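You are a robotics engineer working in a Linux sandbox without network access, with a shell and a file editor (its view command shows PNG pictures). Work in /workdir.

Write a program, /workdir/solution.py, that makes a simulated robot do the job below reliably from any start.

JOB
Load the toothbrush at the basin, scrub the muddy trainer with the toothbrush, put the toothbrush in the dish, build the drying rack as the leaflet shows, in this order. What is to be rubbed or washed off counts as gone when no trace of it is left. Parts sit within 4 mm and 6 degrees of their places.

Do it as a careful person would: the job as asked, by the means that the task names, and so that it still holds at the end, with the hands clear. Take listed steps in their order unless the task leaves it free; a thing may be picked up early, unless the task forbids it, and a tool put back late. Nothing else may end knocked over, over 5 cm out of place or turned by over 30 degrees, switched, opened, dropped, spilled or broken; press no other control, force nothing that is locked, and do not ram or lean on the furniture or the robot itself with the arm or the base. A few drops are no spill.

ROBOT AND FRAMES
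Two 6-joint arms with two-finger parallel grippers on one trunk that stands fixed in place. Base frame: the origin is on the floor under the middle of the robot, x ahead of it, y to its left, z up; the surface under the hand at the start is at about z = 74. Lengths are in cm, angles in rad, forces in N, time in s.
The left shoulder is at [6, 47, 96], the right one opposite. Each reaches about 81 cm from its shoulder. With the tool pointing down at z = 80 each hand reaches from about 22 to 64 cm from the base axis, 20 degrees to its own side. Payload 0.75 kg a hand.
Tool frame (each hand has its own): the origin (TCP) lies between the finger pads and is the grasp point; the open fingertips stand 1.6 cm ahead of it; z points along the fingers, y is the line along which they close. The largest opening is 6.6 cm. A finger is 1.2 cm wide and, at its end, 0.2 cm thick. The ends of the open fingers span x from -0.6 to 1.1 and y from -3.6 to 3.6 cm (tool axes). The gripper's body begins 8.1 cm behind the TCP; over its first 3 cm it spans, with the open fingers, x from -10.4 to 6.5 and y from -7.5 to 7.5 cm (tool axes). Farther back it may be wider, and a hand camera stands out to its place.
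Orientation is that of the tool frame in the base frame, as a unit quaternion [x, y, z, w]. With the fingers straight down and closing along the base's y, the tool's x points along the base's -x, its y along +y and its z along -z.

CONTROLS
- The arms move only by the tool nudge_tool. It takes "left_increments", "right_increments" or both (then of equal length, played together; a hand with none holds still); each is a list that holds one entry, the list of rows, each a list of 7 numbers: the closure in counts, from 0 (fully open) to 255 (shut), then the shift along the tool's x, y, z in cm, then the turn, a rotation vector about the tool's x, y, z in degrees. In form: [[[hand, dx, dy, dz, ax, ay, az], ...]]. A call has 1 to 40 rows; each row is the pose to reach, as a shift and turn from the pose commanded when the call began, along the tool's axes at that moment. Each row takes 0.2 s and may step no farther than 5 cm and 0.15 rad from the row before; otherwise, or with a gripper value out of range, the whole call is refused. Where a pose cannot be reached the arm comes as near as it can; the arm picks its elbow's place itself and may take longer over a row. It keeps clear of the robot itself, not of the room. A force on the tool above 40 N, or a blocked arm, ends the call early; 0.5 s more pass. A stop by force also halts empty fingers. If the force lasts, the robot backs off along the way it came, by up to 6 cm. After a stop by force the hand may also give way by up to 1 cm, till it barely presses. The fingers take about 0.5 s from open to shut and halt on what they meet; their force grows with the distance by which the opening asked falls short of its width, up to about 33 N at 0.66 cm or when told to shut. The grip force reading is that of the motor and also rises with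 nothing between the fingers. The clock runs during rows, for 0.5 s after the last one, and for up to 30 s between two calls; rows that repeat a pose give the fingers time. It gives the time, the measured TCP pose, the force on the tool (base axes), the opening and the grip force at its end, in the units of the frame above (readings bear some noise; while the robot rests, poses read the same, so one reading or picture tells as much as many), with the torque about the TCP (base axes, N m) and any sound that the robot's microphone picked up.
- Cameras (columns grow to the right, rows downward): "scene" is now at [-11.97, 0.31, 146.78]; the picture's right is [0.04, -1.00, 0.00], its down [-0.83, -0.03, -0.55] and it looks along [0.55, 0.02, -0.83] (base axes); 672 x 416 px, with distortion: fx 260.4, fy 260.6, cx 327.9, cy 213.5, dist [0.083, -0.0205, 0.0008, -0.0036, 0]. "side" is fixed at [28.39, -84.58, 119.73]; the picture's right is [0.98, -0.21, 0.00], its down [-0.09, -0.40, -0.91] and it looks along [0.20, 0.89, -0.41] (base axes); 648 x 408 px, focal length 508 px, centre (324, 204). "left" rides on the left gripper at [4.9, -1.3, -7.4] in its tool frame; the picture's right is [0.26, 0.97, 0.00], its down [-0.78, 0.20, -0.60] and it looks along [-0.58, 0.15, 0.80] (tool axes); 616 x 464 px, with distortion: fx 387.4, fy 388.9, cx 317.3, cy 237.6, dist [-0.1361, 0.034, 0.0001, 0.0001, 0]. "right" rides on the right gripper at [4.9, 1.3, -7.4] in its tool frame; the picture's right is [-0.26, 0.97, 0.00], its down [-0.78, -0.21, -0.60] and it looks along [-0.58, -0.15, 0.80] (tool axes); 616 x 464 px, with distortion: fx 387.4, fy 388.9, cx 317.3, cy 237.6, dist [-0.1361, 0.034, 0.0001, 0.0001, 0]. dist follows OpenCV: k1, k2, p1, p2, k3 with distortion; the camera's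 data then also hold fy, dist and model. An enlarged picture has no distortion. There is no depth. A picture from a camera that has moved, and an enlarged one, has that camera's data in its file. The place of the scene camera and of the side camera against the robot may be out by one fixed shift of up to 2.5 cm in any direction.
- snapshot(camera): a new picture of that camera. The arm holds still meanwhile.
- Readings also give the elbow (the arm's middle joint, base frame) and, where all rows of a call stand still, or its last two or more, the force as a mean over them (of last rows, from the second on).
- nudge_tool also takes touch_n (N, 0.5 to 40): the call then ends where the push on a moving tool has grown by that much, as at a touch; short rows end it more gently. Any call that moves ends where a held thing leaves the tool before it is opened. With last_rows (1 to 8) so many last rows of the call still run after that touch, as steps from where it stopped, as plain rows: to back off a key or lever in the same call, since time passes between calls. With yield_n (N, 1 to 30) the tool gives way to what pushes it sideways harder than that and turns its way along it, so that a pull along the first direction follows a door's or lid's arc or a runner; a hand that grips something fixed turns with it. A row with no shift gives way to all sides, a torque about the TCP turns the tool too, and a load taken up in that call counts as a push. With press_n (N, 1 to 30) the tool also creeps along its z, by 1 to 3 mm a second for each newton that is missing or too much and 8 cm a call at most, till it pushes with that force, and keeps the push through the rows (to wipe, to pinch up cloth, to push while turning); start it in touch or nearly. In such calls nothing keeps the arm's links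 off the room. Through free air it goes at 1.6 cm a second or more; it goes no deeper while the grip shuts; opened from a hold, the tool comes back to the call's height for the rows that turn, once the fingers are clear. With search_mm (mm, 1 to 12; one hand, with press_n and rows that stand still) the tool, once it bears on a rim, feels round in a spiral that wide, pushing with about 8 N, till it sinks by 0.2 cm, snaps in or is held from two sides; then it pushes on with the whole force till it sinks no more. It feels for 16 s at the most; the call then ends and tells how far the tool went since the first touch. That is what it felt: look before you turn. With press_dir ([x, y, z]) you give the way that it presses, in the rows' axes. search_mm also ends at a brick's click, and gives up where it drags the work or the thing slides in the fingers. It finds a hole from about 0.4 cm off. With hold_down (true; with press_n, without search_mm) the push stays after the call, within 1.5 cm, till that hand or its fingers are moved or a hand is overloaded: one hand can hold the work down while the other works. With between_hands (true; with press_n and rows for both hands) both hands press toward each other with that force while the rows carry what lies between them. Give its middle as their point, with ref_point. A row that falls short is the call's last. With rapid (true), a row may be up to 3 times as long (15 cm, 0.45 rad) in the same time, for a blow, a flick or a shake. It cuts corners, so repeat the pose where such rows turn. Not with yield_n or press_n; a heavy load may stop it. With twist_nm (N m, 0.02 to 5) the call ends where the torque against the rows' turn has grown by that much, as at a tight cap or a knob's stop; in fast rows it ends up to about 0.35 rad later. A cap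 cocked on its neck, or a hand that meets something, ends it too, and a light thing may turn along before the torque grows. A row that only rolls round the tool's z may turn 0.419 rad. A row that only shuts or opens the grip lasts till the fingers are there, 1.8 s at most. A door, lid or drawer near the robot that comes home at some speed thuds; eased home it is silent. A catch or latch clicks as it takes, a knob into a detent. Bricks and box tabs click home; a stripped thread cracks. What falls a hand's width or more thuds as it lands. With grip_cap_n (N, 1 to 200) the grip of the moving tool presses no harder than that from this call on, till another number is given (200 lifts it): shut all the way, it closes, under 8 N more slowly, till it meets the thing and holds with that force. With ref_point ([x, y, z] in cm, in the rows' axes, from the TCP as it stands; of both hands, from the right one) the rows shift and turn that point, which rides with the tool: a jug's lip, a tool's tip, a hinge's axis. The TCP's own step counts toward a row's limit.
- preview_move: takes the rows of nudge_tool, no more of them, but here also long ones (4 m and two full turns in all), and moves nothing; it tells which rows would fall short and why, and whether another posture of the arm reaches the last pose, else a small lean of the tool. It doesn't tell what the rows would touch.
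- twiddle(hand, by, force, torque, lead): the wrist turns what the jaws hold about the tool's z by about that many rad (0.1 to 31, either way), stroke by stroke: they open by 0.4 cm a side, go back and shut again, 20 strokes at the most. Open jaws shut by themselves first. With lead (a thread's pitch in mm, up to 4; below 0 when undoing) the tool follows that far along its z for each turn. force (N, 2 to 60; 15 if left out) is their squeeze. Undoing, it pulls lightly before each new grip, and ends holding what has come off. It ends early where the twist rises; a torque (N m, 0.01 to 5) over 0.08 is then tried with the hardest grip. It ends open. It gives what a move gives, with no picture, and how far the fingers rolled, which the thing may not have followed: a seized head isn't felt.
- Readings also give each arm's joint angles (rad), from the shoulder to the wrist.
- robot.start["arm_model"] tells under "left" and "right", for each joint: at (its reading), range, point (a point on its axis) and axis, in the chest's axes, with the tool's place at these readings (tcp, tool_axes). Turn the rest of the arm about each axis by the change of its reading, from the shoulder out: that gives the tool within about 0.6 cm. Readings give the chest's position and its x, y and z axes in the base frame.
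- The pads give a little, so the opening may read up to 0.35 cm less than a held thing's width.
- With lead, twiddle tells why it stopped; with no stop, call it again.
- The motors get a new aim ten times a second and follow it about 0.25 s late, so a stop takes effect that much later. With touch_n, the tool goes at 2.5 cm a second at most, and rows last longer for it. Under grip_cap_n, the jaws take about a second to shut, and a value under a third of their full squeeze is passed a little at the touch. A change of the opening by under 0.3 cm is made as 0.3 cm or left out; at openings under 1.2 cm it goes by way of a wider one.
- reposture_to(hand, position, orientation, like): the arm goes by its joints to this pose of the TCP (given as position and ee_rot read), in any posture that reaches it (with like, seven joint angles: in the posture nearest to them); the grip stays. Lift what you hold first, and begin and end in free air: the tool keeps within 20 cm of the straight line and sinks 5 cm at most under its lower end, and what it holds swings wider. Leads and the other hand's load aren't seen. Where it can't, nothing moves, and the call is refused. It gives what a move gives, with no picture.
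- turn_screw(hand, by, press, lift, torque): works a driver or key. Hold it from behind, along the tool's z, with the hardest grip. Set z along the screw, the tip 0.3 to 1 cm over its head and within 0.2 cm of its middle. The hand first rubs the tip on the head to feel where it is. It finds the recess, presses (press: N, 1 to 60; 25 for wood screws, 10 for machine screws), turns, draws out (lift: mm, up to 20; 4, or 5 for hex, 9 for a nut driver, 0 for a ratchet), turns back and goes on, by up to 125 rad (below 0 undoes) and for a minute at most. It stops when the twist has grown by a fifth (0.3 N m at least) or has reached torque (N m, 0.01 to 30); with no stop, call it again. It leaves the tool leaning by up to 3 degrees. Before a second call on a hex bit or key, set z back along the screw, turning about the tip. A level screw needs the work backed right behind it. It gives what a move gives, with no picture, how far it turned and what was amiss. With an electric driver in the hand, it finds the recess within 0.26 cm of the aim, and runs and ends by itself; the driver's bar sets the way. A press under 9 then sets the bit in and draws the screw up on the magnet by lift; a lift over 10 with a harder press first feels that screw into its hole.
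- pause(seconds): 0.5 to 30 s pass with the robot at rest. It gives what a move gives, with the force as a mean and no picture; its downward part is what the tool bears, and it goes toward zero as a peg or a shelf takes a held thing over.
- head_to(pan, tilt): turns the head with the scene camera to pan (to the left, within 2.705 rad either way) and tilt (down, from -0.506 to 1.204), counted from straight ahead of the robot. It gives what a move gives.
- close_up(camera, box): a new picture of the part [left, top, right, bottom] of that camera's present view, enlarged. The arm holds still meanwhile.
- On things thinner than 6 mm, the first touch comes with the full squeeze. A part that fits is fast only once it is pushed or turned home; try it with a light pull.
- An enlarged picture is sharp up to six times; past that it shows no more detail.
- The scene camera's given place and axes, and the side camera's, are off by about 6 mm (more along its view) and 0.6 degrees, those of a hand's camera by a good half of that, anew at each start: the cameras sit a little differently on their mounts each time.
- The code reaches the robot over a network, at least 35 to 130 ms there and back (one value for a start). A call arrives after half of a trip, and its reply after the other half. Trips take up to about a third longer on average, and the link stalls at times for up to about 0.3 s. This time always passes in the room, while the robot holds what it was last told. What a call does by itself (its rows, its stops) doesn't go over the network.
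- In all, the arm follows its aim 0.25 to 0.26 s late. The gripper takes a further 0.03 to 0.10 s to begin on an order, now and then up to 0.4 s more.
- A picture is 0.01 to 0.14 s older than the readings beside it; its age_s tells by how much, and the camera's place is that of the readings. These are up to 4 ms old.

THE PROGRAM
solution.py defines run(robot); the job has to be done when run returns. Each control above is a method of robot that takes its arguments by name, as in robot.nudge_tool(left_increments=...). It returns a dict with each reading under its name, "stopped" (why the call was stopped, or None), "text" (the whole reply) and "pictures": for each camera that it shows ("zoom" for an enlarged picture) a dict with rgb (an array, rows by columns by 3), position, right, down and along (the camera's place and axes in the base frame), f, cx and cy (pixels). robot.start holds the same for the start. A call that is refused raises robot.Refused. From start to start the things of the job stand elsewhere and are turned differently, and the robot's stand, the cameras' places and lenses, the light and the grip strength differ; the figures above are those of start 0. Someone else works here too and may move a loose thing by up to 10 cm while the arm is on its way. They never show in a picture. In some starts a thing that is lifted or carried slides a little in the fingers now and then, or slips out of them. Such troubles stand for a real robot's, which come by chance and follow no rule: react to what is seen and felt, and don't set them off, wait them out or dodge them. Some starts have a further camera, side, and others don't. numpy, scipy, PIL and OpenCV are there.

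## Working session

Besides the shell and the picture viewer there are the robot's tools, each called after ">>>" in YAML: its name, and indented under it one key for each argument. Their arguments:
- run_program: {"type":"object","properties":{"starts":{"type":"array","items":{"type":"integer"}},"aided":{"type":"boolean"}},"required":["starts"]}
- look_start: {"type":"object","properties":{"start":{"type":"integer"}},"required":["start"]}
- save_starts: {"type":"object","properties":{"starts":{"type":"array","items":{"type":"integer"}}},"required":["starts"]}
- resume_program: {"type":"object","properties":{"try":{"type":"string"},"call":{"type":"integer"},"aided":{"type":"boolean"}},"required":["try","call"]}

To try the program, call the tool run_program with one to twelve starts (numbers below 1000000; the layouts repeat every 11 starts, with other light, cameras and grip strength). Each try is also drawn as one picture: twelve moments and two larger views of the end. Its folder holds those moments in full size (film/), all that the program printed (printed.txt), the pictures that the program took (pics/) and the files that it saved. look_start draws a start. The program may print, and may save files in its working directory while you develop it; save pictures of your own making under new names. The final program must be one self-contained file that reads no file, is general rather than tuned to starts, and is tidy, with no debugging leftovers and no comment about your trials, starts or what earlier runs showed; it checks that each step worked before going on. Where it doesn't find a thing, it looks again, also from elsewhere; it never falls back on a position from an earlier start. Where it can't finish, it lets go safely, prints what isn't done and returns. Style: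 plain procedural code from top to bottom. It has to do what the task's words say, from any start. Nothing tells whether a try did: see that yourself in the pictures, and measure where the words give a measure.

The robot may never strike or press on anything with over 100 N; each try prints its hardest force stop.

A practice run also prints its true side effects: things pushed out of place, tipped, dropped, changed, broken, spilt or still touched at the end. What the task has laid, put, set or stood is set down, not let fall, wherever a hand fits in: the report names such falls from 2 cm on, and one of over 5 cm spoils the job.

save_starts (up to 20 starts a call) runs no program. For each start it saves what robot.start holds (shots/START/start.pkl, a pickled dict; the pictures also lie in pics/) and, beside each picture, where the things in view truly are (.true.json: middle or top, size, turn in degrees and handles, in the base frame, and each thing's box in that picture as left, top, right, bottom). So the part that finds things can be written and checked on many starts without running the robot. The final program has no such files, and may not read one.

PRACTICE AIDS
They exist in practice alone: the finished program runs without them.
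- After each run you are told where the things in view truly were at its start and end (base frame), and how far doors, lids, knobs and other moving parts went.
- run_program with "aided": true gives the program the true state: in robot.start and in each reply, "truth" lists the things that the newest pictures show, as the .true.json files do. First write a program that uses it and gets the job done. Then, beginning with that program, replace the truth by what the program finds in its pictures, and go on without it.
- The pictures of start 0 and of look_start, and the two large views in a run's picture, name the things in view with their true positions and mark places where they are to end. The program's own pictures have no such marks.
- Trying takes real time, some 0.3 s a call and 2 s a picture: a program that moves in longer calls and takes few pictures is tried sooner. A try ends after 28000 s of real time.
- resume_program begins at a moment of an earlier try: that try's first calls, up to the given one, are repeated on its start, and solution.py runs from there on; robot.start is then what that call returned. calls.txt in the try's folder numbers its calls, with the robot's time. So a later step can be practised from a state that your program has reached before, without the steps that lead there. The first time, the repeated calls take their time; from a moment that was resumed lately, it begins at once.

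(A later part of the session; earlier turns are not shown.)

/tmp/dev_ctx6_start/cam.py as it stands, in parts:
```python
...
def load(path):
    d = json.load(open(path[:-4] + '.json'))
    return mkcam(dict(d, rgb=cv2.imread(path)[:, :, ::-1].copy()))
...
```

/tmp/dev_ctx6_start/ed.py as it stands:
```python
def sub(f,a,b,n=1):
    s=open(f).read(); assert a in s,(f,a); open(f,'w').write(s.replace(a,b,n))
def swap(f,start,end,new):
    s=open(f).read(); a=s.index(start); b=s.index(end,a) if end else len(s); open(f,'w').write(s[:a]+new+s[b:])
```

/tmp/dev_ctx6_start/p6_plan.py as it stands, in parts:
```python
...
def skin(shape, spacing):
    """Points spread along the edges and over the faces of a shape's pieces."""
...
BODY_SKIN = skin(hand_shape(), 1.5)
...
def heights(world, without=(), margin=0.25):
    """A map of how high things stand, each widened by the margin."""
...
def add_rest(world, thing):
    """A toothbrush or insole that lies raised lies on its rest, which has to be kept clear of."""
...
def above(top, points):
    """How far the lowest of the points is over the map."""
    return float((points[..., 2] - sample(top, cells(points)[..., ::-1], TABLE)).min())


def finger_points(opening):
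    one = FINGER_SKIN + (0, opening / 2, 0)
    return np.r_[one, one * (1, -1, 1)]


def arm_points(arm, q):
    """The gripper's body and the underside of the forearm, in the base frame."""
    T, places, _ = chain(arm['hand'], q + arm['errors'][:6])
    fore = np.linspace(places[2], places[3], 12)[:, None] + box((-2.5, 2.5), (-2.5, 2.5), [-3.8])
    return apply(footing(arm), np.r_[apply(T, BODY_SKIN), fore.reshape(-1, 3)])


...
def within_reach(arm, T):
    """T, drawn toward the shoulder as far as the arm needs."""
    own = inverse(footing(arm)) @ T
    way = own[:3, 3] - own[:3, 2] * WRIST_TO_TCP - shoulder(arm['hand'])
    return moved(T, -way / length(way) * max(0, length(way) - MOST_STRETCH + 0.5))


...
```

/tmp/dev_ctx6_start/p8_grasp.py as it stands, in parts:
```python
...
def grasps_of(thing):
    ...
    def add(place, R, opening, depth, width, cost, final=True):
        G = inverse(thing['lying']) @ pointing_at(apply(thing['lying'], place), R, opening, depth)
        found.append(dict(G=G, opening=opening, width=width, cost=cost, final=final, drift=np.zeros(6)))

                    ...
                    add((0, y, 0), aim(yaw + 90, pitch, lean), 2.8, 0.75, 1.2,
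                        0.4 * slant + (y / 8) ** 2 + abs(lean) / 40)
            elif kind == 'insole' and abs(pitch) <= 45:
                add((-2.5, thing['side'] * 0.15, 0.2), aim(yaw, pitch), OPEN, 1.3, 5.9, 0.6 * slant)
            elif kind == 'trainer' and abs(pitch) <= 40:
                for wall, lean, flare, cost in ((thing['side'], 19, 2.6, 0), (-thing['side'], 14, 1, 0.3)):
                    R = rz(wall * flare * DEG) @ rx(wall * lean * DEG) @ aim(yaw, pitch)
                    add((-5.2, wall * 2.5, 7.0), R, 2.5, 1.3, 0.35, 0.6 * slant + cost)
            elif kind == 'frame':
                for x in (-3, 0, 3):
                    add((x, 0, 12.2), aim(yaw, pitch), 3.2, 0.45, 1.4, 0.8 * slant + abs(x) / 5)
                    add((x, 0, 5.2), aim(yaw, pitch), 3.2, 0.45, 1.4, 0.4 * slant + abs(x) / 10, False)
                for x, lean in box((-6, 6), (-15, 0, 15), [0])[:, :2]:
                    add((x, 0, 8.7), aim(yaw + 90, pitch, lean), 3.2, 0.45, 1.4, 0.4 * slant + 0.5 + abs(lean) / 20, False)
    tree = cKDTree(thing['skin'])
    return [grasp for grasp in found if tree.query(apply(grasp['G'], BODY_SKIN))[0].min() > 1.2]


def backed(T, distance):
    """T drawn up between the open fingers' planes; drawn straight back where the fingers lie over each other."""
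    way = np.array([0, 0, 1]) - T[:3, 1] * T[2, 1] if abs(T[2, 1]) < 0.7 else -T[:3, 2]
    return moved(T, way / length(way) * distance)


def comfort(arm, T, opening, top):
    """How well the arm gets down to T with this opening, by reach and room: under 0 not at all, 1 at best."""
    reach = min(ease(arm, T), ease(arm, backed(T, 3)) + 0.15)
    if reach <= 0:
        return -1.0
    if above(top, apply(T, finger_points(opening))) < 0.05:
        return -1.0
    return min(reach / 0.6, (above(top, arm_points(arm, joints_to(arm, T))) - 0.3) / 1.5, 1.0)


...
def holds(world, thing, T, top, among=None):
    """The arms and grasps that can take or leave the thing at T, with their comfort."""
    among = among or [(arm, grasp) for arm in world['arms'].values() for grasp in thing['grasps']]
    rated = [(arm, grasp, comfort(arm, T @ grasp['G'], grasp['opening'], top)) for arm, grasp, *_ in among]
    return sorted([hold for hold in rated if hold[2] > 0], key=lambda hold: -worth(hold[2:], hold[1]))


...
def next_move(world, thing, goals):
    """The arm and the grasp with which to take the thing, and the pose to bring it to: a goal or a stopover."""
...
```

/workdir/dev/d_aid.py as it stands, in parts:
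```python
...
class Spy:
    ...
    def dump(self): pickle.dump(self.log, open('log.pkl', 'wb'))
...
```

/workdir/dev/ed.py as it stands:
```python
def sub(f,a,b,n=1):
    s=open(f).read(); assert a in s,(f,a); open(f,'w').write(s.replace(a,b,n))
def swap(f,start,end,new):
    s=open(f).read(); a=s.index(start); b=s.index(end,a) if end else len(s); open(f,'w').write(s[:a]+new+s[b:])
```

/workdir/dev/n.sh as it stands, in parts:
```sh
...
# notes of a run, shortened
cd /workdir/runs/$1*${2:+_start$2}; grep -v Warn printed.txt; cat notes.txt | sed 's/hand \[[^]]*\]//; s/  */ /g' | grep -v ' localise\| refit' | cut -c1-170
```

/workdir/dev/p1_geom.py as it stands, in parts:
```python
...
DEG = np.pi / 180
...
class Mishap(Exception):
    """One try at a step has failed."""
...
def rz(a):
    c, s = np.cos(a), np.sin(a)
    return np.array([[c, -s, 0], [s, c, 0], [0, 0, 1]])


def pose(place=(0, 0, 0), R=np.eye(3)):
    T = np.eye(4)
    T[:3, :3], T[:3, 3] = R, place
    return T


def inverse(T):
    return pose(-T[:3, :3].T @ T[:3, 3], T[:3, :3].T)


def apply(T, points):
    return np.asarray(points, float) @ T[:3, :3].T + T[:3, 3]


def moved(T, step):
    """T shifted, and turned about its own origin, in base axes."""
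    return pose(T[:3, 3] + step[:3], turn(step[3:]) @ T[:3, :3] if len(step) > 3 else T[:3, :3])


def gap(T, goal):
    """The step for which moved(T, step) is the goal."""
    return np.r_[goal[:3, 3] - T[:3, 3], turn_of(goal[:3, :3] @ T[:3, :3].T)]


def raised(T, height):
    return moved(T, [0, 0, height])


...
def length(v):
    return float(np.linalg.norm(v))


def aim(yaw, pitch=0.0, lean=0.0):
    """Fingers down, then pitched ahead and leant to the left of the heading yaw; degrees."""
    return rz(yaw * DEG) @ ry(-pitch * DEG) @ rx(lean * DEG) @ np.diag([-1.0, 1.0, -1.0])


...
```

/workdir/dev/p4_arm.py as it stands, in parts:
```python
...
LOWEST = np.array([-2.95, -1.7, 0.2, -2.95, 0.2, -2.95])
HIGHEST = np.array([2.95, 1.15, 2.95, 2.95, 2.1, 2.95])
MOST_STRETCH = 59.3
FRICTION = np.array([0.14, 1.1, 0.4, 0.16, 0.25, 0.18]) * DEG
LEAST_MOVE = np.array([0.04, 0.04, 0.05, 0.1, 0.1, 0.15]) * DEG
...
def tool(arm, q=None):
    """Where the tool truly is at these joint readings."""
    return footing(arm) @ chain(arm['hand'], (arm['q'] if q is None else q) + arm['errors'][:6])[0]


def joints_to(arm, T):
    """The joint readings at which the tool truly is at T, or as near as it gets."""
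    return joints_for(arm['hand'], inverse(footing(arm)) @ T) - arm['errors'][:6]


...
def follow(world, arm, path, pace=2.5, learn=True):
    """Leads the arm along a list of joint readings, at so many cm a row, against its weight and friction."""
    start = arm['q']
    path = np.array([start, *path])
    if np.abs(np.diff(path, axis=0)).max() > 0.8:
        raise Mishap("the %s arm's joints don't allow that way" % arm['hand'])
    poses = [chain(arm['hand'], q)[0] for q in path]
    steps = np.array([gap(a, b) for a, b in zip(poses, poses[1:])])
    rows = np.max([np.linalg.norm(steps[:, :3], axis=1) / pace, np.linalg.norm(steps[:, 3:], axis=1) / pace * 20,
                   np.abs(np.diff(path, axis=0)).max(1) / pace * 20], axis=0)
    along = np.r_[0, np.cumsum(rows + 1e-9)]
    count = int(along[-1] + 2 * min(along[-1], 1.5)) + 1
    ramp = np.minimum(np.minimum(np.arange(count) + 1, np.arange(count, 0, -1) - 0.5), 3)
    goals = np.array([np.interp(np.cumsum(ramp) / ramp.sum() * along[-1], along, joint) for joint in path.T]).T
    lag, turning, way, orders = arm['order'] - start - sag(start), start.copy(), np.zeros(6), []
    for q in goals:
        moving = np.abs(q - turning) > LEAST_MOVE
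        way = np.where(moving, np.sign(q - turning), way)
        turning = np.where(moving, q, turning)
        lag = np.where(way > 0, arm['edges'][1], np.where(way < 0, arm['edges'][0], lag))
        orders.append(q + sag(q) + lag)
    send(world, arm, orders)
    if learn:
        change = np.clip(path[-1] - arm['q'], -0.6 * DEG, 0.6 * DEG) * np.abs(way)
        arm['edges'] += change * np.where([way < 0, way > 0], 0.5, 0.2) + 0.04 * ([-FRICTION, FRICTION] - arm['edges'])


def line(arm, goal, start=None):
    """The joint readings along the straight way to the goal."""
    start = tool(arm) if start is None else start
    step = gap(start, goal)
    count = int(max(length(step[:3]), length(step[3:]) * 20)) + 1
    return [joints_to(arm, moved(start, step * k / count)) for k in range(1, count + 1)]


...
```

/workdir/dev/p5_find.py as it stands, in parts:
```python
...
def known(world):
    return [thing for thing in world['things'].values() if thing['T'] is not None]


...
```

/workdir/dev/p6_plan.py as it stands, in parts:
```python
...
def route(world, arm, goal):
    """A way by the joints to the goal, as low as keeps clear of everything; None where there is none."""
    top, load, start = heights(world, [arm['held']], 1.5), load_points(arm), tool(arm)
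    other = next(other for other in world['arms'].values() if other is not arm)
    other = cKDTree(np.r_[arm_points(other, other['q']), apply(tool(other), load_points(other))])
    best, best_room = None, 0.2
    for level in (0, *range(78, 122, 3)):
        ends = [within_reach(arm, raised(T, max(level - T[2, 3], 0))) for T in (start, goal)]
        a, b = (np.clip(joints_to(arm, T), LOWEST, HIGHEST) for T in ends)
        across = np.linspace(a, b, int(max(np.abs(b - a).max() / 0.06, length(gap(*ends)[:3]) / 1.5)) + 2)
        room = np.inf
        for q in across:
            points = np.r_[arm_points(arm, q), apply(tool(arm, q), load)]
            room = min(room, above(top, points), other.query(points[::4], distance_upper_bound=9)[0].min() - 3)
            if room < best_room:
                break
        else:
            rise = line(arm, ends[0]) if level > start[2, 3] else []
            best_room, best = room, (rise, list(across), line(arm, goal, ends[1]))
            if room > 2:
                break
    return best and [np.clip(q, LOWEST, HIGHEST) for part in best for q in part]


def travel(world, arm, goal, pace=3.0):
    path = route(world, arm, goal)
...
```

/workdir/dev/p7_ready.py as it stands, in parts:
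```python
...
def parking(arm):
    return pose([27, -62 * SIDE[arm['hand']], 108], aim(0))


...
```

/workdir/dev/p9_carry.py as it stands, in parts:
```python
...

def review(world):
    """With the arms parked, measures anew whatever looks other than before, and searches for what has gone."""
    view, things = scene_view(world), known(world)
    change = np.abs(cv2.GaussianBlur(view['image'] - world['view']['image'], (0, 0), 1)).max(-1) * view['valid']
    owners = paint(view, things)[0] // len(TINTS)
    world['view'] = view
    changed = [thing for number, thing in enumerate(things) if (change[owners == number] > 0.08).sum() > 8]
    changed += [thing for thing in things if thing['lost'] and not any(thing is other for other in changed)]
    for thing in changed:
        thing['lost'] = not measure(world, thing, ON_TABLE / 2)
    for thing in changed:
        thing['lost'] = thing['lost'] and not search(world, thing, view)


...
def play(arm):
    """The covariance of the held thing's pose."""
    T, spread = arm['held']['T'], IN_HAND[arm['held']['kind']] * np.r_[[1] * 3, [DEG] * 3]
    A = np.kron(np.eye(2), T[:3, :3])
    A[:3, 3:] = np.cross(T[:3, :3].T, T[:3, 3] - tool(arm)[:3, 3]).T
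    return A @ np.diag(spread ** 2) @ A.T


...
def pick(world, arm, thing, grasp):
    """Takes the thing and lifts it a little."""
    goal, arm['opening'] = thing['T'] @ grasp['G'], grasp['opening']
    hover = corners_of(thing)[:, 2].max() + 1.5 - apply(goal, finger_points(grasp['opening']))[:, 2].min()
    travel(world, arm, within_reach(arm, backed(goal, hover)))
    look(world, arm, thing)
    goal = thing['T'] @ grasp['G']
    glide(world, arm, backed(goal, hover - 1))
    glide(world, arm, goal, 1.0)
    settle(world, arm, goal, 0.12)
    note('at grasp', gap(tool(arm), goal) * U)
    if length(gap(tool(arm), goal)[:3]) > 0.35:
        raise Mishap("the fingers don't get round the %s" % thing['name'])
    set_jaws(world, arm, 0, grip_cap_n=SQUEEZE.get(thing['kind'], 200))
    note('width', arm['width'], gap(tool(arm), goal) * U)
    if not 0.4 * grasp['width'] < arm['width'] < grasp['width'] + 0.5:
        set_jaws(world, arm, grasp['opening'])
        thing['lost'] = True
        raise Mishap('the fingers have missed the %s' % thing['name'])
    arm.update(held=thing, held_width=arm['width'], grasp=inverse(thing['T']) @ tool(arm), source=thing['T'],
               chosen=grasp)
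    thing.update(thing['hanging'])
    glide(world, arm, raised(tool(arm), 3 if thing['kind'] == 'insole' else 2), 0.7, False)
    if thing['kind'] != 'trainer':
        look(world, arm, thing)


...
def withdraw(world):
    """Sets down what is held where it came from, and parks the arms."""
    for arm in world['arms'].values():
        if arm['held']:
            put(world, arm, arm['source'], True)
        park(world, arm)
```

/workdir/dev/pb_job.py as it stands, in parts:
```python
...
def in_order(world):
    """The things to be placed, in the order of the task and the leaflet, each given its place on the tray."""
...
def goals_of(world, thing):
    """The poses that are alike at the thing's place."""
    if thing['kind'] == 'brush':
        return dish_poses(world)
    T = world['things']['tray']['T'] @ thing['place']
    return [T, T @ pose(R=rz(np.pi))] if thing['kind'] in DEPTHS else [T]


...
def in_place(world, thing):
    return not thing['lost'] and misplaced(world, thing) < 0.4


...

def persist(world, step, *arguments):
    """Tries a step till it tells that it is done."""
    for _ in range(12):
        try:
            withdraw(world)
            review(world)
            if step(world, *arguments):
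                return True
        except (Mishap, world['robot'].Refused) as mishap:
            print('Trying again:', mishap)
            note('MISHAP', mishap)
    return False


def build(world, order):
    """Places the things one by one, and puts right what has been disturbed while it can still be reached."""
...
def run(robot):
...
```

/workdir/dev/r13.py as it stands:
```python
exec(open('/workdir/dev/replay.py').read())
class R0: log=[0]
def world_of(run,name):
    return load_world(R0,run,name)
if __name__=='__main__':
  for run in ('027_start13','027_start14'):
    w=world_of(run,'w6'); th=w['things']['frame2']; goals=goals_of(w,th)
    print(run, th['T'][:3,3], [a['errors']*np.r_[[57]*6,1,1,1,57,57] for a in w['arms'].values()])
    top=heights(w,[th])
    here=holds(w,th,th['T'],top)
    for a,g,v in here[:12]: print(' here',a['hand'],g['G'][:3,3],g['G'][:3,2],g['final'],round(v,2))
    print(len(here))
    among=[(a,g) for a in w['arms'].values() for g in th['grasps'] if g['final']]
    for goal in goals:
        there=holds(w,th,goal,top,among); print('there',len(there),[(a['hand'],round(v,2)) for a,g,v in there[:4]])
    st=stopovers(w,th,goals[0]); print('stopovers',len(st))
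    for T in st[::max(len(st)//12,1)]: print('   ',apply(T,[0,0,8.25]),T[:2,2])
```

View /workdir/m.png

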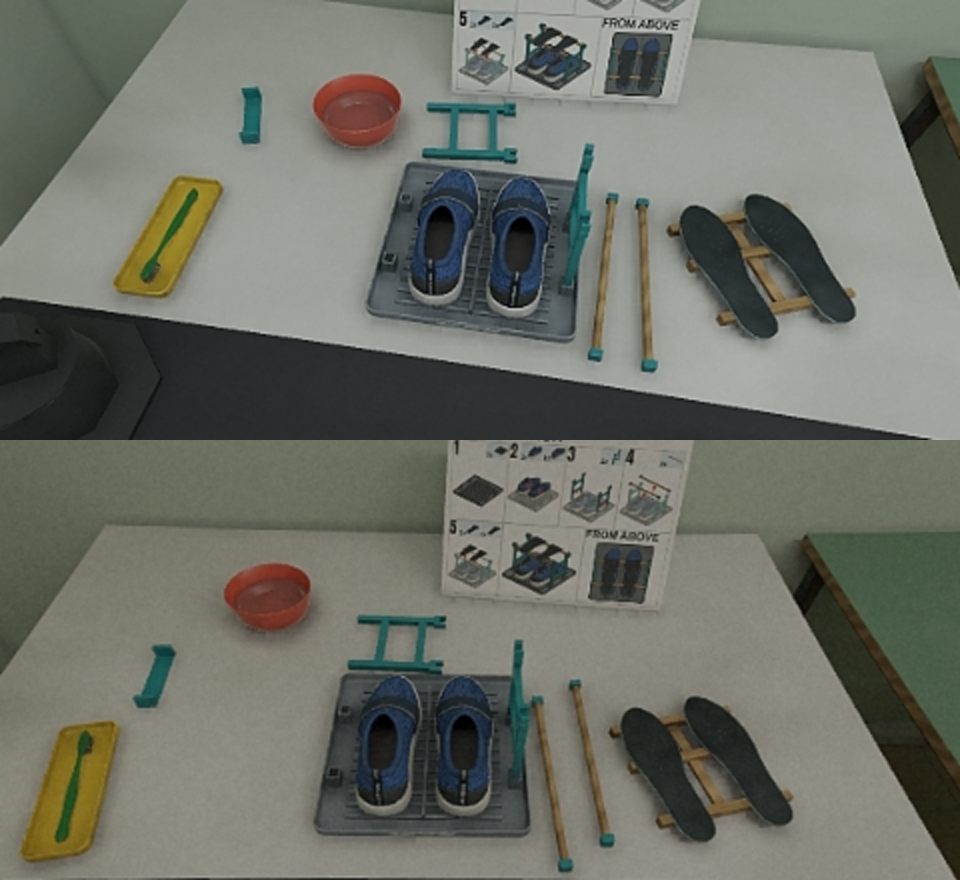

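```bash
cp -r /workdir/dev /tmp/dev_ctx7_start; cd /workdir/dev; cat > sim.py <<'E'
"""kinematic test of the planning: python3 sim.py first last"""
__name0=__name__; __name__='x'
exec(open('/workdir/dev/r13.py').read())
import traceback, copy
W0=sorted(p.split('/')[-2] for p in glob.glob('/workdir/runs/02[5-9]*/w0.pkl')+glob.glob('/workdir/runs/03*/w0.pkl'))
OUT=[]
def note(*a):
    s=' '.join(('%.2f' % x if isinstance(x, float) else str(x)) for x in a)
    if VERBOSE: print(s)
    if a[0]=='MISHAP': OUT.append(s)
    if a[0]=='move': OUT.append('%s%.1f'%(a[1][0]+a[1].split()[-1][0]+(a[1][-1] if a[1][-1].isdigit() else ''),a[2]))
VERBOSE=False
class Fake:
    class Refused(Exception): pass
    log=[0]
    def pause(s,**k): return None
def take_readings(world,r): pass
def save_world(*a): pass
def upd(arm):
    arm['order']=arm['q']
    if arm['held']: arm['held']['T']=tool(arm)@inverse(arm['grasp'])
def send(world,arm,orders,**k): arm['parked']=False
def swing_to(world,arm,q): arm['q']=q; upd(arm)
real_follow=follow
def follow(world,arm,path,pace=2.5,learn=True):
    real_follow(world,arm,path,pace,False)
    top=heights(world,[arm['held']],0)
    low=min(above(top,arm_points(arm,q)) for q in path[::2]+path[-1:])
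    if low<0.0: OUT.append('BODY %.1f %s'%(low,[f.name for f in traceback.extract_stack()[-4:-1]]))
    if min((np.array(path)-LOWEST).min(),(HIGHEST-np.array(path)).min())<-0.15: OUT.append('LIMIT %s'%[f.name for f in traceback.extract_stack()[-4:-1]])
    arm['q']=path[-1]; upd(arm)
def set_jaws(world,arm,opening,**k):
    arm['opening']=opening; arm['width']=opening or world['grasp_']['width']
real_pick=pick
def pick(world,arm,thing,grasp):
    world['grasp_']=grasp
    if thing['name']==world.get('victim'):
        world['victim']=None; R=world['rng']; top=heights(world,[thing],0.5); T0=thing['T']
        for _ in range(50):
            a=R.uniform(0,6.28); T=moved(T0,[*(R.uniform(4,10)*np.array([np.cos(a),np.sin(a)])),0,0,0,R.uniform(-15,15)*DEG])
            p=apply(T,thing['skin'])
            if above(top,p)>-0.3 and p[:,0].min()>20 and p[:,0].max()<72 and np.abs(p[:,1]).max()<62:
                thing['T']=T; raise Mishap('moved by %s'%(T-T0)[:2,3].round(0))
    real_pick(world,arm,thing,grasp)
def look(world,arm,thing):
    R=world['rng']
    if thing is arm['held']:
        if thing['kind']!='trainer' and arm.get('seen') is not arm['source']:
            arm['seen']=arm['source']
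            thing['T']=moved(thing['T'],R.multivariate_normal(np.zeros(6),play(arm)*0.1)); arm['grasp']=inverse(thing['T'])@tool(arm)
    else: thing['T']=moved(thing['T'],R.normal(size=6)*[.1,.1,0,0,0,.003])
def review(world):
    for t in known(world): t['lost']=False
def find_mud(world,trainer):
    world['mud']=world.get('mud',3)-1
    return np.array([[8,.3]])[:world['mud']>0]
def varied(seed):
    R=np.random.default_rng(seed); run=W0[seed%len(W0)]; w=world_of(run,'w0'); w['robot']=Fake(); w['rng']=R
    c=pose([40,0,0]); M=c@pose([*R.uniform(-1,1,2)*(1,1.5),0],rz(R.uniform(-1.5,1.5)*DEG))@inverse(c)
    for t in w['things'].values(): t['T']=M@t['T']
    w['fixtures']=[]
    for t in w['things'].values(): add_rest(w,t)
    for a in w['arms'].values():
        a['errors']=world_of_errors[R.integers(len(world_of_errors))].copy(); a['q']=joints_to(a,parking(a)); a['order']=a['q']
    w['victim']=R.choice(['left trainer','right trainer','frame1','frame2','frame1','frame2','rail1','rail2',''])
    return run,w
if not glob.glob('/workdir/dev/errs.pkl'):
    pickle.dump([a['errors'] for r in W0 for a in pickle.load(open('/workdir/runs/%s/w0.pkl'%r,'rb'))['arms'].values()],open('/workdir/dev/errs.pkl','wb'))
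world_of_errors=pickle.load(open('/workdir/dev/errs.pkl','rb'))
def persist(world, step, *arguments):
    for _ in range(7):
        try:
            withdraw(world); review(world); world.pop('trying',None)
            if step(world, *arguments): return True
        except Mishap as mishap:
            note('MISHAP', mishap); blame(world)
            if 'no arm' in str(mishap): break
    return False
def simulate(seed):
    del OUT[:]; t0=time.time(); run,w=varied(seed); order=in_order(w); v=w['victim']
    ok=persist(w,load_brush) and persist(w,scrub)
    if ok: build(w,order)
    ok=ok and all(in_place(w,t) for t in order)
    print(seed,run[4:],v,'OK' if ok else 'FAIL','%.0fs'%(time.time()-t0),' '.join(OUT),flush=True)
    return w
if __name0=='__main__':
    for seed in range(int(sys.argv[1]),int(sys.argv[2])): simulate(seed)
E
python3 - <<'E'
import sys; sys.path.insert(0,'/workdir/dev')
from ed import *
import os; os.chdir('/workdir/dev')
# A
sub('p8_grasp.py','''    if reach <= 0:
        return -1.0
    if above(top, apply(T, finger_points(opening))) < 0.05:
        return -1.0
    return min(reach / 0.6, (above(top, arm_points(arm, joints_to(arm, T))) - 0.3) / 1.5, 1.0)
''','''    if reach <= 0 or above(top, apply(T, finger_points(opening))) < 0.05:
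        return -1.0
    q = joints_to(arm, T)
    swing = np.abs(joints_to(arm, within_reach(arm, raised(T, 12))) - q).max()
    return min(reach / 0.6, (1.3 - swing) / 0.5, (above(top, arm_points(arm, q)) - 0.3) / 1.5, 1.0)
''')
sub('p6_plan.py','''            rise = line(arm, ends[0]) if level > start[2, 3] else []
            best_room, best = room, (rise, list(across), line(arm, goal, ends[1]))
            if room > 2:
                break
    return best and [np.clip(q, LOWEST, HIGHEST) for part in best for q in part]
''','''            rise = line(arm, ends[0]) if level > start[2, 3] else []
            path = np.clip([*rise, *across, *line(arm, goal, ends[1])], LOWEST, HIGHEST)
            if np.abs(np.diff([arm['q'], *path], axis=0)).max() < MOST_JUMP:
                best_room, best = room, list(path)
            if best_room > 2:
                break
    return best
''')
sub('p4_arm.py','MOST_STRETCH = 59.3\n','MOST_STRETCH, MOST_JUMP = 59.3, 0.8\n')
sub('p4_arm.py','.max() > 0.8:','.max() > MOST_JUMP:')
# B
sub('p8_grasp.py','drift=np.zeros(6)))','drift=np.zeros(6), failed=False))')
sub('p9_carry.py','''    goal, arm['opening'] = thing['T'] @ grasp['G'], grasp['opening']
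''','''    goal, arm['opening'], world['trying'] = thing['T'] @ grasp['G'], grasp['opening'], (thing, grasp)
''')
sub('pb_job.py','''def persist(world, step''','''def blame(world):
    """A grasp that has failed before and fails again is chosen less readily, and so are those like it."""
    if 'trying' in world:
        thing, tried = world.pop('trying')
        for grasp in thing['grasps']:
            step = gap(tried['G'], grasp['G'])
            if length(step[:3]) < 1.5 and length(step[3:]) < 18 * DEG:
                grasp['cost'] += 0.5 * grasp['failed']
                grasp['failed'] = True


def persist(world, step''')
sub('pb_job.py','''            review(world)
            if step''','''            review(world)
            world.pop('trying', None)
            if step''')
sub('pb_job.py','''            note('MISHAP', mishap)
''','''            note('MISHAP', mishap)
            blame(world)
''')
E
(timeout 560 python3 sim.py 0 12 > /tmp/s0.txt 2>&1 &  timeout 560 python3 sim.py 12 24 > /tmp/s1.txt 2>&1; wait); cat /tmp/s0.txt /tmp/s1.txt | cut -c1-330
```

```text
0 start1 right trainer OK 15s rt-0.0 MISHAP moved by [-7.  0.] rt-0.0 lt-0.0 ff2-0.2 ff1-1.3 ff1-0.0 rr1-0.4 rr2-0.0 li-0.8 li-0.0 ri-0.0
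1 start2 frame1 OK 11s rt-0.0 lt-0.0 ff1-1.4 MISHAP moved by [-1. -8.] ff1-0.2 ff2-1.8 ff2-0.0 rr2-0.4 rr1-0.1 li-1.1 li-0.2 ri-0.2
2 start3 frame2 OK 12s rt-0.0 lt-0.0 ff1-1.5 ff2-1.1 ff2-0.0 rr2-0.3 rr1-0.0 li-0.9 li-0.1 ri-0.0
3 start10 left trainer OK 13s tt-1.0 tt-0.2 rt-0.0 lt-0.0 MISHAP moved by [7. 1.] lt-0.0 ff2-0.1 ff1-0.9 ff1-0.0 rr2-0.8 rr1-0.0 li-0.0 ri-0.0
4 start11 frame1 FAIL 8s rt-0.0 lt-0.0 ff1-1.8 MISHAP moved by [-4.  7.] ff1-inf MISHAP no arm can bring the frame1 to its place
5 start4  OK 14s rt-0.0 lt-0.0 ff2-1.4 ff1-0.7 ff1-0.0 rr1-0.4 rr2-0.0 li-0.7 li-0.0 ri-0.0
6 start5 frame1 OK 16s rt-0.7 rt-0.0 lt-0.3 ff1-0.1 MISHAP moved by [-5. -3.] ff1-0.0 ff2-1.7 ff2-0.0 rr1-1.0 rr2-0.0 li-0.0 ri-0.0
7 start6 left trainer OK 17s rt-0.0 lt-0.0 MISHAP moved by [-4.  3.] lt-0.0 ff2-2.0 ff2-0.0 ff1-0.8 ff1-0.0 rr2-0.6 rr1-0.1 li-0.9 li-0.0 ri-0.1
8 start7 frame2 OK 12s rt-0.0 lt-0.0 ff2-0.1 MISHAP moved by [3. 4.] ff2-0.6 ff1-0.8 ff1-0.0 rr2-0.7 rr1-0.0 li-0.4 ri-0.0
9 start8 frame2 OK 17s rt-0.0 lt-0.0 ff2-1.4 ff2-0.0 ff1-1.6 ff1-0.0 rr1-0.9 rr2-0.1 li-1.0 li-0.0 ri-0.5
10 start9 rail2 OK 10s rt-0.0 lt-0.0 ff1-0.1 ff2-1.8 ff2-0.0 rr2-0.4 MISHAP moved by [ 6. -1.] rr2-0.2 rr1-0.0 li-0.5 ri-0.0
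11 start12 frame1 OK 13s rt-0.0 lt-0.0 ff2-0.4 ff1-1.3 MISHAP moved by [-3.  3.] ff1-1.0 ff1-0.0 rr1-0.4 rr2-0.0 li-0.9 li-0.1 ri-0.0
12 start13 frame2 OK 12s rt-0.0 lt-0.0 ff1-2.3 ff2-1.8 ff2-0.0 rr2-0.6 rr1-0.1 li-1.0 li-0.1 ri-0.3
13 start14 right trainer FAIL 7s rt-0.0 MISHAP moved by [-6. -2.] rt-0.0 lt-0.0 ff1-inf MISHAP no arm can bring the frame1 to its place
14 start15 frame2 OK 13s rt-0.0 lt-0.0 ff2-1.3 MISHAP moved by [-3.  3.] ff2-1.1 ff1-0.7 ff1-0.0 rr1-0.4 rr2-0.0 li-0.7 li-0.0 ri-0.0
15 start16 frame2 OK 14s rt-0.7 rt-0.0 lt-0.3 ff1-0.2 ff2-1.7 MISHAP moved by [-3.  5.] ff2-1.1 ff2-0.0 rr2-0.9 rr1-0.0 li-0.0 ri-0.0
16 start17 left trainer OK 17s rt-0.0 lt-0.0 MISHAP moved by [-3. -4.] lt-0.0 ff2-2.4 ff1-1.0 ff1-0.0 rr2-0.5 rr1-0.1 li-0.9 li-0.0 ri-0.1
17 start18 left trainer OK 12s rt-0.0 lt-0.0 MISHAP moved by [-5. -5.] lt-0.0 ff2-0.1 ff1-1.1 ff1-0.0 rr2-0.7 rr1-0.0 li-0.2 ri-0.0
18 start19  OK 20s rt-0.0 lt-0.0 ff2-1.4 ff2-0.0 ff1-1.1 ff1-0.0 rr1-0.9 rr2-0.1 li-1.0 li-0.1 ri-0.7
19 start20 frame2 OK 12s rt-0.0 lt-0.0 ff1-0.3 ff2-1.1 MISHAP moved by [-2.  7.] ff2-0.7 ff2-0.0 rr2-0.4 rr1-0.0 li-0.9 li-0.1 ri-0.0
20 start21 frame1 OK 12s tt-1.1 tt-0.2 rt-0.0 lt-0.0 ff1-0.1 MISHAP moved by [ 1. -7.] ff1-0.1 ff2-1.1 ff2-0.0 rr2-0.9 rr1-0.0 li-0.0 ri-0.0
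21 start22 frame1 OK 14s rt-0.0 lt-0.0 ff2-1.1 ff1-0.7 MISHAP moved by [ 1. -8.] ff1-0.9 ff1-0.0 rr2-0.5 rr1-0.0 li-0.8 li-0.0 ri-0.2
22 start23 left trainer OK 13s rt-0.0 lt-0.0 MISHAP moved by [-5. -8.] lt-0.0 ff2-0.2 ff1-1.3 ff1-0.0 rr1-0.4 rr2-0.0 li-0.9 li-0.1 ri-0.0
23 start1 right trainer OK 12s rt-0.0 MISHAP moved by [-4. -1.] rt-0.0 lt-0.0 ff2-0.4 ff1-1.3 ff1-0.0 rr1-0.4 rr2-0.0 li-0.9 li-0.0 ri-0.0
```

```bash
cd /workdir/dev; python3 - <<'E'
from ed import *
swap('p8_grasp.py',"            elif kind == 'frame':","def backed",'''            elif kind == 'frame':
                for x in (-3, 0, 3):
                    add((x, 0, 12.2), aim(yaw, pitch), 3.0, 0.45, 1.4, 0.8 * slant + abs(x) / 5)
                spots = [(x, z, 0, 1.4, abs(x) / 10) for x in (-3, 0, 3) for z in (5.2, 12.2)]
                spots += [(x, z, 90, width, cost) for x in (-6, 6)
                          for z, width, cost in ((1.3, 1.4, 0.7), (8.7, 1.4, 0.4), (15.2, 2.6, 0.7))]
                for x, z, across, width, cost in spots:
                    for lean in (-22, -11, 0, 11, 22):
                        add((x, 0, z), aim(yaw + across, pitch, lean), width + 1.2, 0.45 + abs(lean) / 400, width,
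                            0.4 * slant + cost + (lean / 25) ** 2, False)
    tree = cKDTree(thing['skin'])
    return [grasp for grasp in found if tree.query(apply(grasp['G'], BODY_SKIN), distance_upper_bound=2)[0].min() > 1.2]


''')
E
cat > r15.py <<'E'
__name__='x'; exec(open('/workdir/dev/sim.py').read())
for run in ('027_start13','027_start14'):
    t0=time.time();w=world_of(run,'w6'); th=w['things']['frame2']; goals=goals_of(w,th); print(time.time()-t0,len(th['grasps']))
    top=heights(w,[th]); t0=time.time()
    here=holds(w,th,th['T'],top); print(time.time()-t0)
    for a,g,v in here[:6]: print(' here',a['hand'],g['G'][:3,3],g['G'][:3,2],g['final'],round(v,2),round(g['cost'],2))
    t0=time.time(); VERBOSE=True; a,g,T=next_move(w,th,goals); print(time.time()-t0,g['G'][:3,3],g['G'][:3,2],T[:3,3])
tree=cKDTree(skin(th['shape'],0.15))
d=np.array([tree.query(apply(g['G'],finger_points(g['opening'])))[0].min() for g in th['grasps']]); print(np.percentile(d,[0,1,5,20,50]))
for g,x in list(zip(th['grasps'],d))[::7]:
    if x<.2: print(g['G'][:3,3],g['G'][:3,2],round(x,2))
E
python3 r15.py | head -60
```

```text
1.6494710445404053 2657
0.9713132381439209
 here left [-6.29  1.46  0.91] [ 0.19 -0.95  0.25] False 0.62 0.93
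 here left [-6.27  1.31  0.82] [ 0.19 -0.92  0.34] False 0.64 0.96
 here left [-6.27  1.34  0.94] [ 0.19 -0.95  0.25] False 0.59 0.93
 here left [-1.15  1.37  4.85] [ 0.63 -0.75  0.19] False 0.1 0.45
 here left [-6.28  1.44  1.05] [ 0.19 -0.97  0.17] False 0.36 0.91
 here left [-6.35  1.37  7.55] [ 0.19 -0.75  0.63] False 0.31 0.85
move frame2 -1.25
1.7354168891906738 [-6.29  1.46  0.91] [ 0.19 -0.95  0.25] [49.14 31.87 74.6 ]
1.6388781070709229 2657
0.9715175628662109
 here left [-1.15  1.37  4.85] [ 0.63 -0.75  0.19] False 0.51 0.45
 here left [-3.84  1.45  4.87] [ 0.49 -0.85  0.19] False 0.67 0.64
 here left [-0.99  1.42  4.86] [ 0.56 -0.8   0.19] False 0.32 0.39
 here left [-3.69  1.47  4.88] [ 0.41 -0.89  0.19] False 0.45 0.59
 here left [-6.3   1.47  0.76] [ 0.19 -0.92  0.34] False 0.86 0.96
 here left [-6.27  1.31  0.82] [ 0.19 -0.92  0.34] False 0.83 0.96
move frame2 -1.02
2.189946174621582 [-1.15  1.37  4.85] [ 0.63 -0.75  0.19] [58.25 32.   74.6 ]
[0.01 0.03 0.09 0.4  0.54]
[ 4.15  0.81 11.63] [-0.76 -0.53  0.37] 0.04
[6.25 0.75 7.63] [-0.19 -0.56  0.8 ] 0.18
[4.02 0.86 4.94] [-0.75 -0.63  0.19] 0.03
[ 4.02  0.86 12.46] [-0.75 -0.63 -0.19] 0.05
[ 3.96  0.96 11.93] [-0.69 -0.69  0.19] 0.17
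[ 3.77  0.92 12.2 ] [-0.64 -0.77 -0.  ] 0.13
[-4.31  1.31 11.84] [ 0.69 -0.69  0.19] 0.2
[-4.47  1.23  4.83] [ 0.75 -0.63  0.19] 0.04
[-4.47  1.23 12.57] [ 0.75 -0.63 -0.19] 0.07
[-5.17  1.31 10.27] [-0.37 -0.6  -0.71] 0.13
[6.83 1.31 2.87] [-0.37 -0.6  -0.71] 0.12
[-4.63  1.14  4.81] [ 0.8  -0.56  0.19] 0.04
[-4.63  1.14 12.59] [ 0.8  -0.56 -0.19] 0.04
[-6.87  1.23 10.46] [ 0.37 -0.53 -0.76] 0.1
[-3.93  0.65 12.2 ] [ 0.82 -0.57  0.  ] 0.03
[-6.57  0.81  9.85] [ 0.37 -0.53 -0.76] 0.16
[6.25 0.75 9.77] [-0.19 -0.56 -0.8 ] 0.19
[-4.11  0.93  4.62] [ 0.71 -0.6   0.37] 0.03
[-4.04  1.04 11.6 ] [ 0.66 -0.66  0.37] 0.04
[ 3.9   1.55 12.93] [-0.46 -0.8  -0.37] 0.15
[ 4.06  1.51 12.95] [-0.53 -0.76 -0.37] 0.11
[ 4.03  1.23 12.2 ] [-0.64 -0.77 -0.  ] 0.07
[ 4.31  1.31 12.56] [-0.69 -0.69 -0.19] 0.05
[-5.12  1.55 13.65] [-0.37 -0.66  0.66] 0.13
[4.47 1.23 5.57] [-0.75 -0.63 -0.19] 0.05
[ 4.47  1.23 11.83] [-0.75 -0.63  0.19] 0.06
[-5.17  1.31  7.13] [-0.37 -0.6   0.71] 0.12
[ 1.76  1.23 13.07] [-0.76 -0.53 -0.37] 0.09
[4.76 1.23 4.33] [-0.76 -0.53  0.37] 0.05
[6.87 1.23 6.94] [-0.37 -0.53  0.76] 0.02
```

```bash
cd /workdir/runs; for s in 12 13 14 15 16 17 18 19 20 21 22 23; do echo -n "$s: "; grep -h ' bare\| mud ' 027_start$s/notes.txt | sed 's/  */ /g' | awk '{ if ($2=="mud") printf "m%s ", $3; else {gsub(/[\[\]]/," "); printf "(%s %.0f %.0f %.0f) ", $3,$4,$5,$6}}'; echo; done
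```

```text
12: m839 m832 (0.81 0 0 -0) m738 (0.69 1 -0 -0) m149 (0.58 1 0 -0) m0 (0.50 4 1 -1) m0 (0.40 3 1 -1) m0 
13: m845 m863 (0.67 0 0 -0) m738 (0.54 1 0 1) m0 (0.39 1 0 1) m0 (0.28 1 0 1) m0 
14: m854 m840 (0.62 0 -0 0) m700 (0.51 -2 -0 1) m0 (0.46 -2 -0 1) m0 (0.40 -2 -0 2) m0 
15: m843 m844 (0.73 1 0 -0) m777 (0.54 4 1 -1) m292 (0.33 8 2 -2) m0 (0.22 9 2 -2) m0 (0.57 0 0 -0) m0 (0.38 4 1 -0) m0 
16: m821 m815 (0.66 5 0 -1) m765 (0.49 6 0 -2) m643 (0.37 7 0 -2) m221 (0.18 9 -0 -3) m205 (0.52 3 0 -1) m0 (0.32 10 0 -3) m0 (0.20 14 -0 -5) m0 (0.62 -1 -0 -0) m0 
17: m858 m875 (0.79 0 0 0) m772 (0.62 -0 -0 0) m260 (0.47 1 -0 0) m0 (0.35 3 -0 0) m0 (0.23 4 0 -0) m0 (0.71 -0 -0 -0) m0 
18: m835 m834 (0.66 0 0 0) m768 (0.49 4 -0 -1) m281 (0.35 6 -0 -2) m0 (0.26 6 -0 -2) m0 (0.18 7 -0 -3) m0 (0.63 0 -0 -0) m0 
19: m873 m867 (0.67 -1 -0 -0) m779 (0.58 -1 -0 -0) m240 (0.48 -0 0 -0) m0 (0.46 1 -0 -0) m0 (0.35 1 0 -0) m0 
20: m836 m828 (0.73 1 0 1) m731 (0.53 3 -0 -0) m237 (0.42 5 -0 -1) m0 (0.35 6 -0 -1) m0 (0.26 6 -0 -2) m0 
21: m846 m848 (0.55 0 0 0) m757 (0.39 5 -0 -1) m188 (0.21 7 -0 -1) m188 (0.55 0 1 -1) m0 (0.44 4 -0 -1) m0 (0.27 6 -0 -1) m0 
22: m849 m871 (0.82 0 -0 -0) m801 (0.58 5 0 -1) m584 (0.35 6 0 -1) m267 (0.13 6 0 -1) m263 (0.68 0 0 0) m0 (0.49 5 0 -1) m0 (0.26 6 1 -1) m0 
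23: m833 m822 (0.73 0 -0 0) m699 (0.63 1 0 -1) m0 (0.52 2 0 -1) m0 (0.43 3 0 -2) m0 
```

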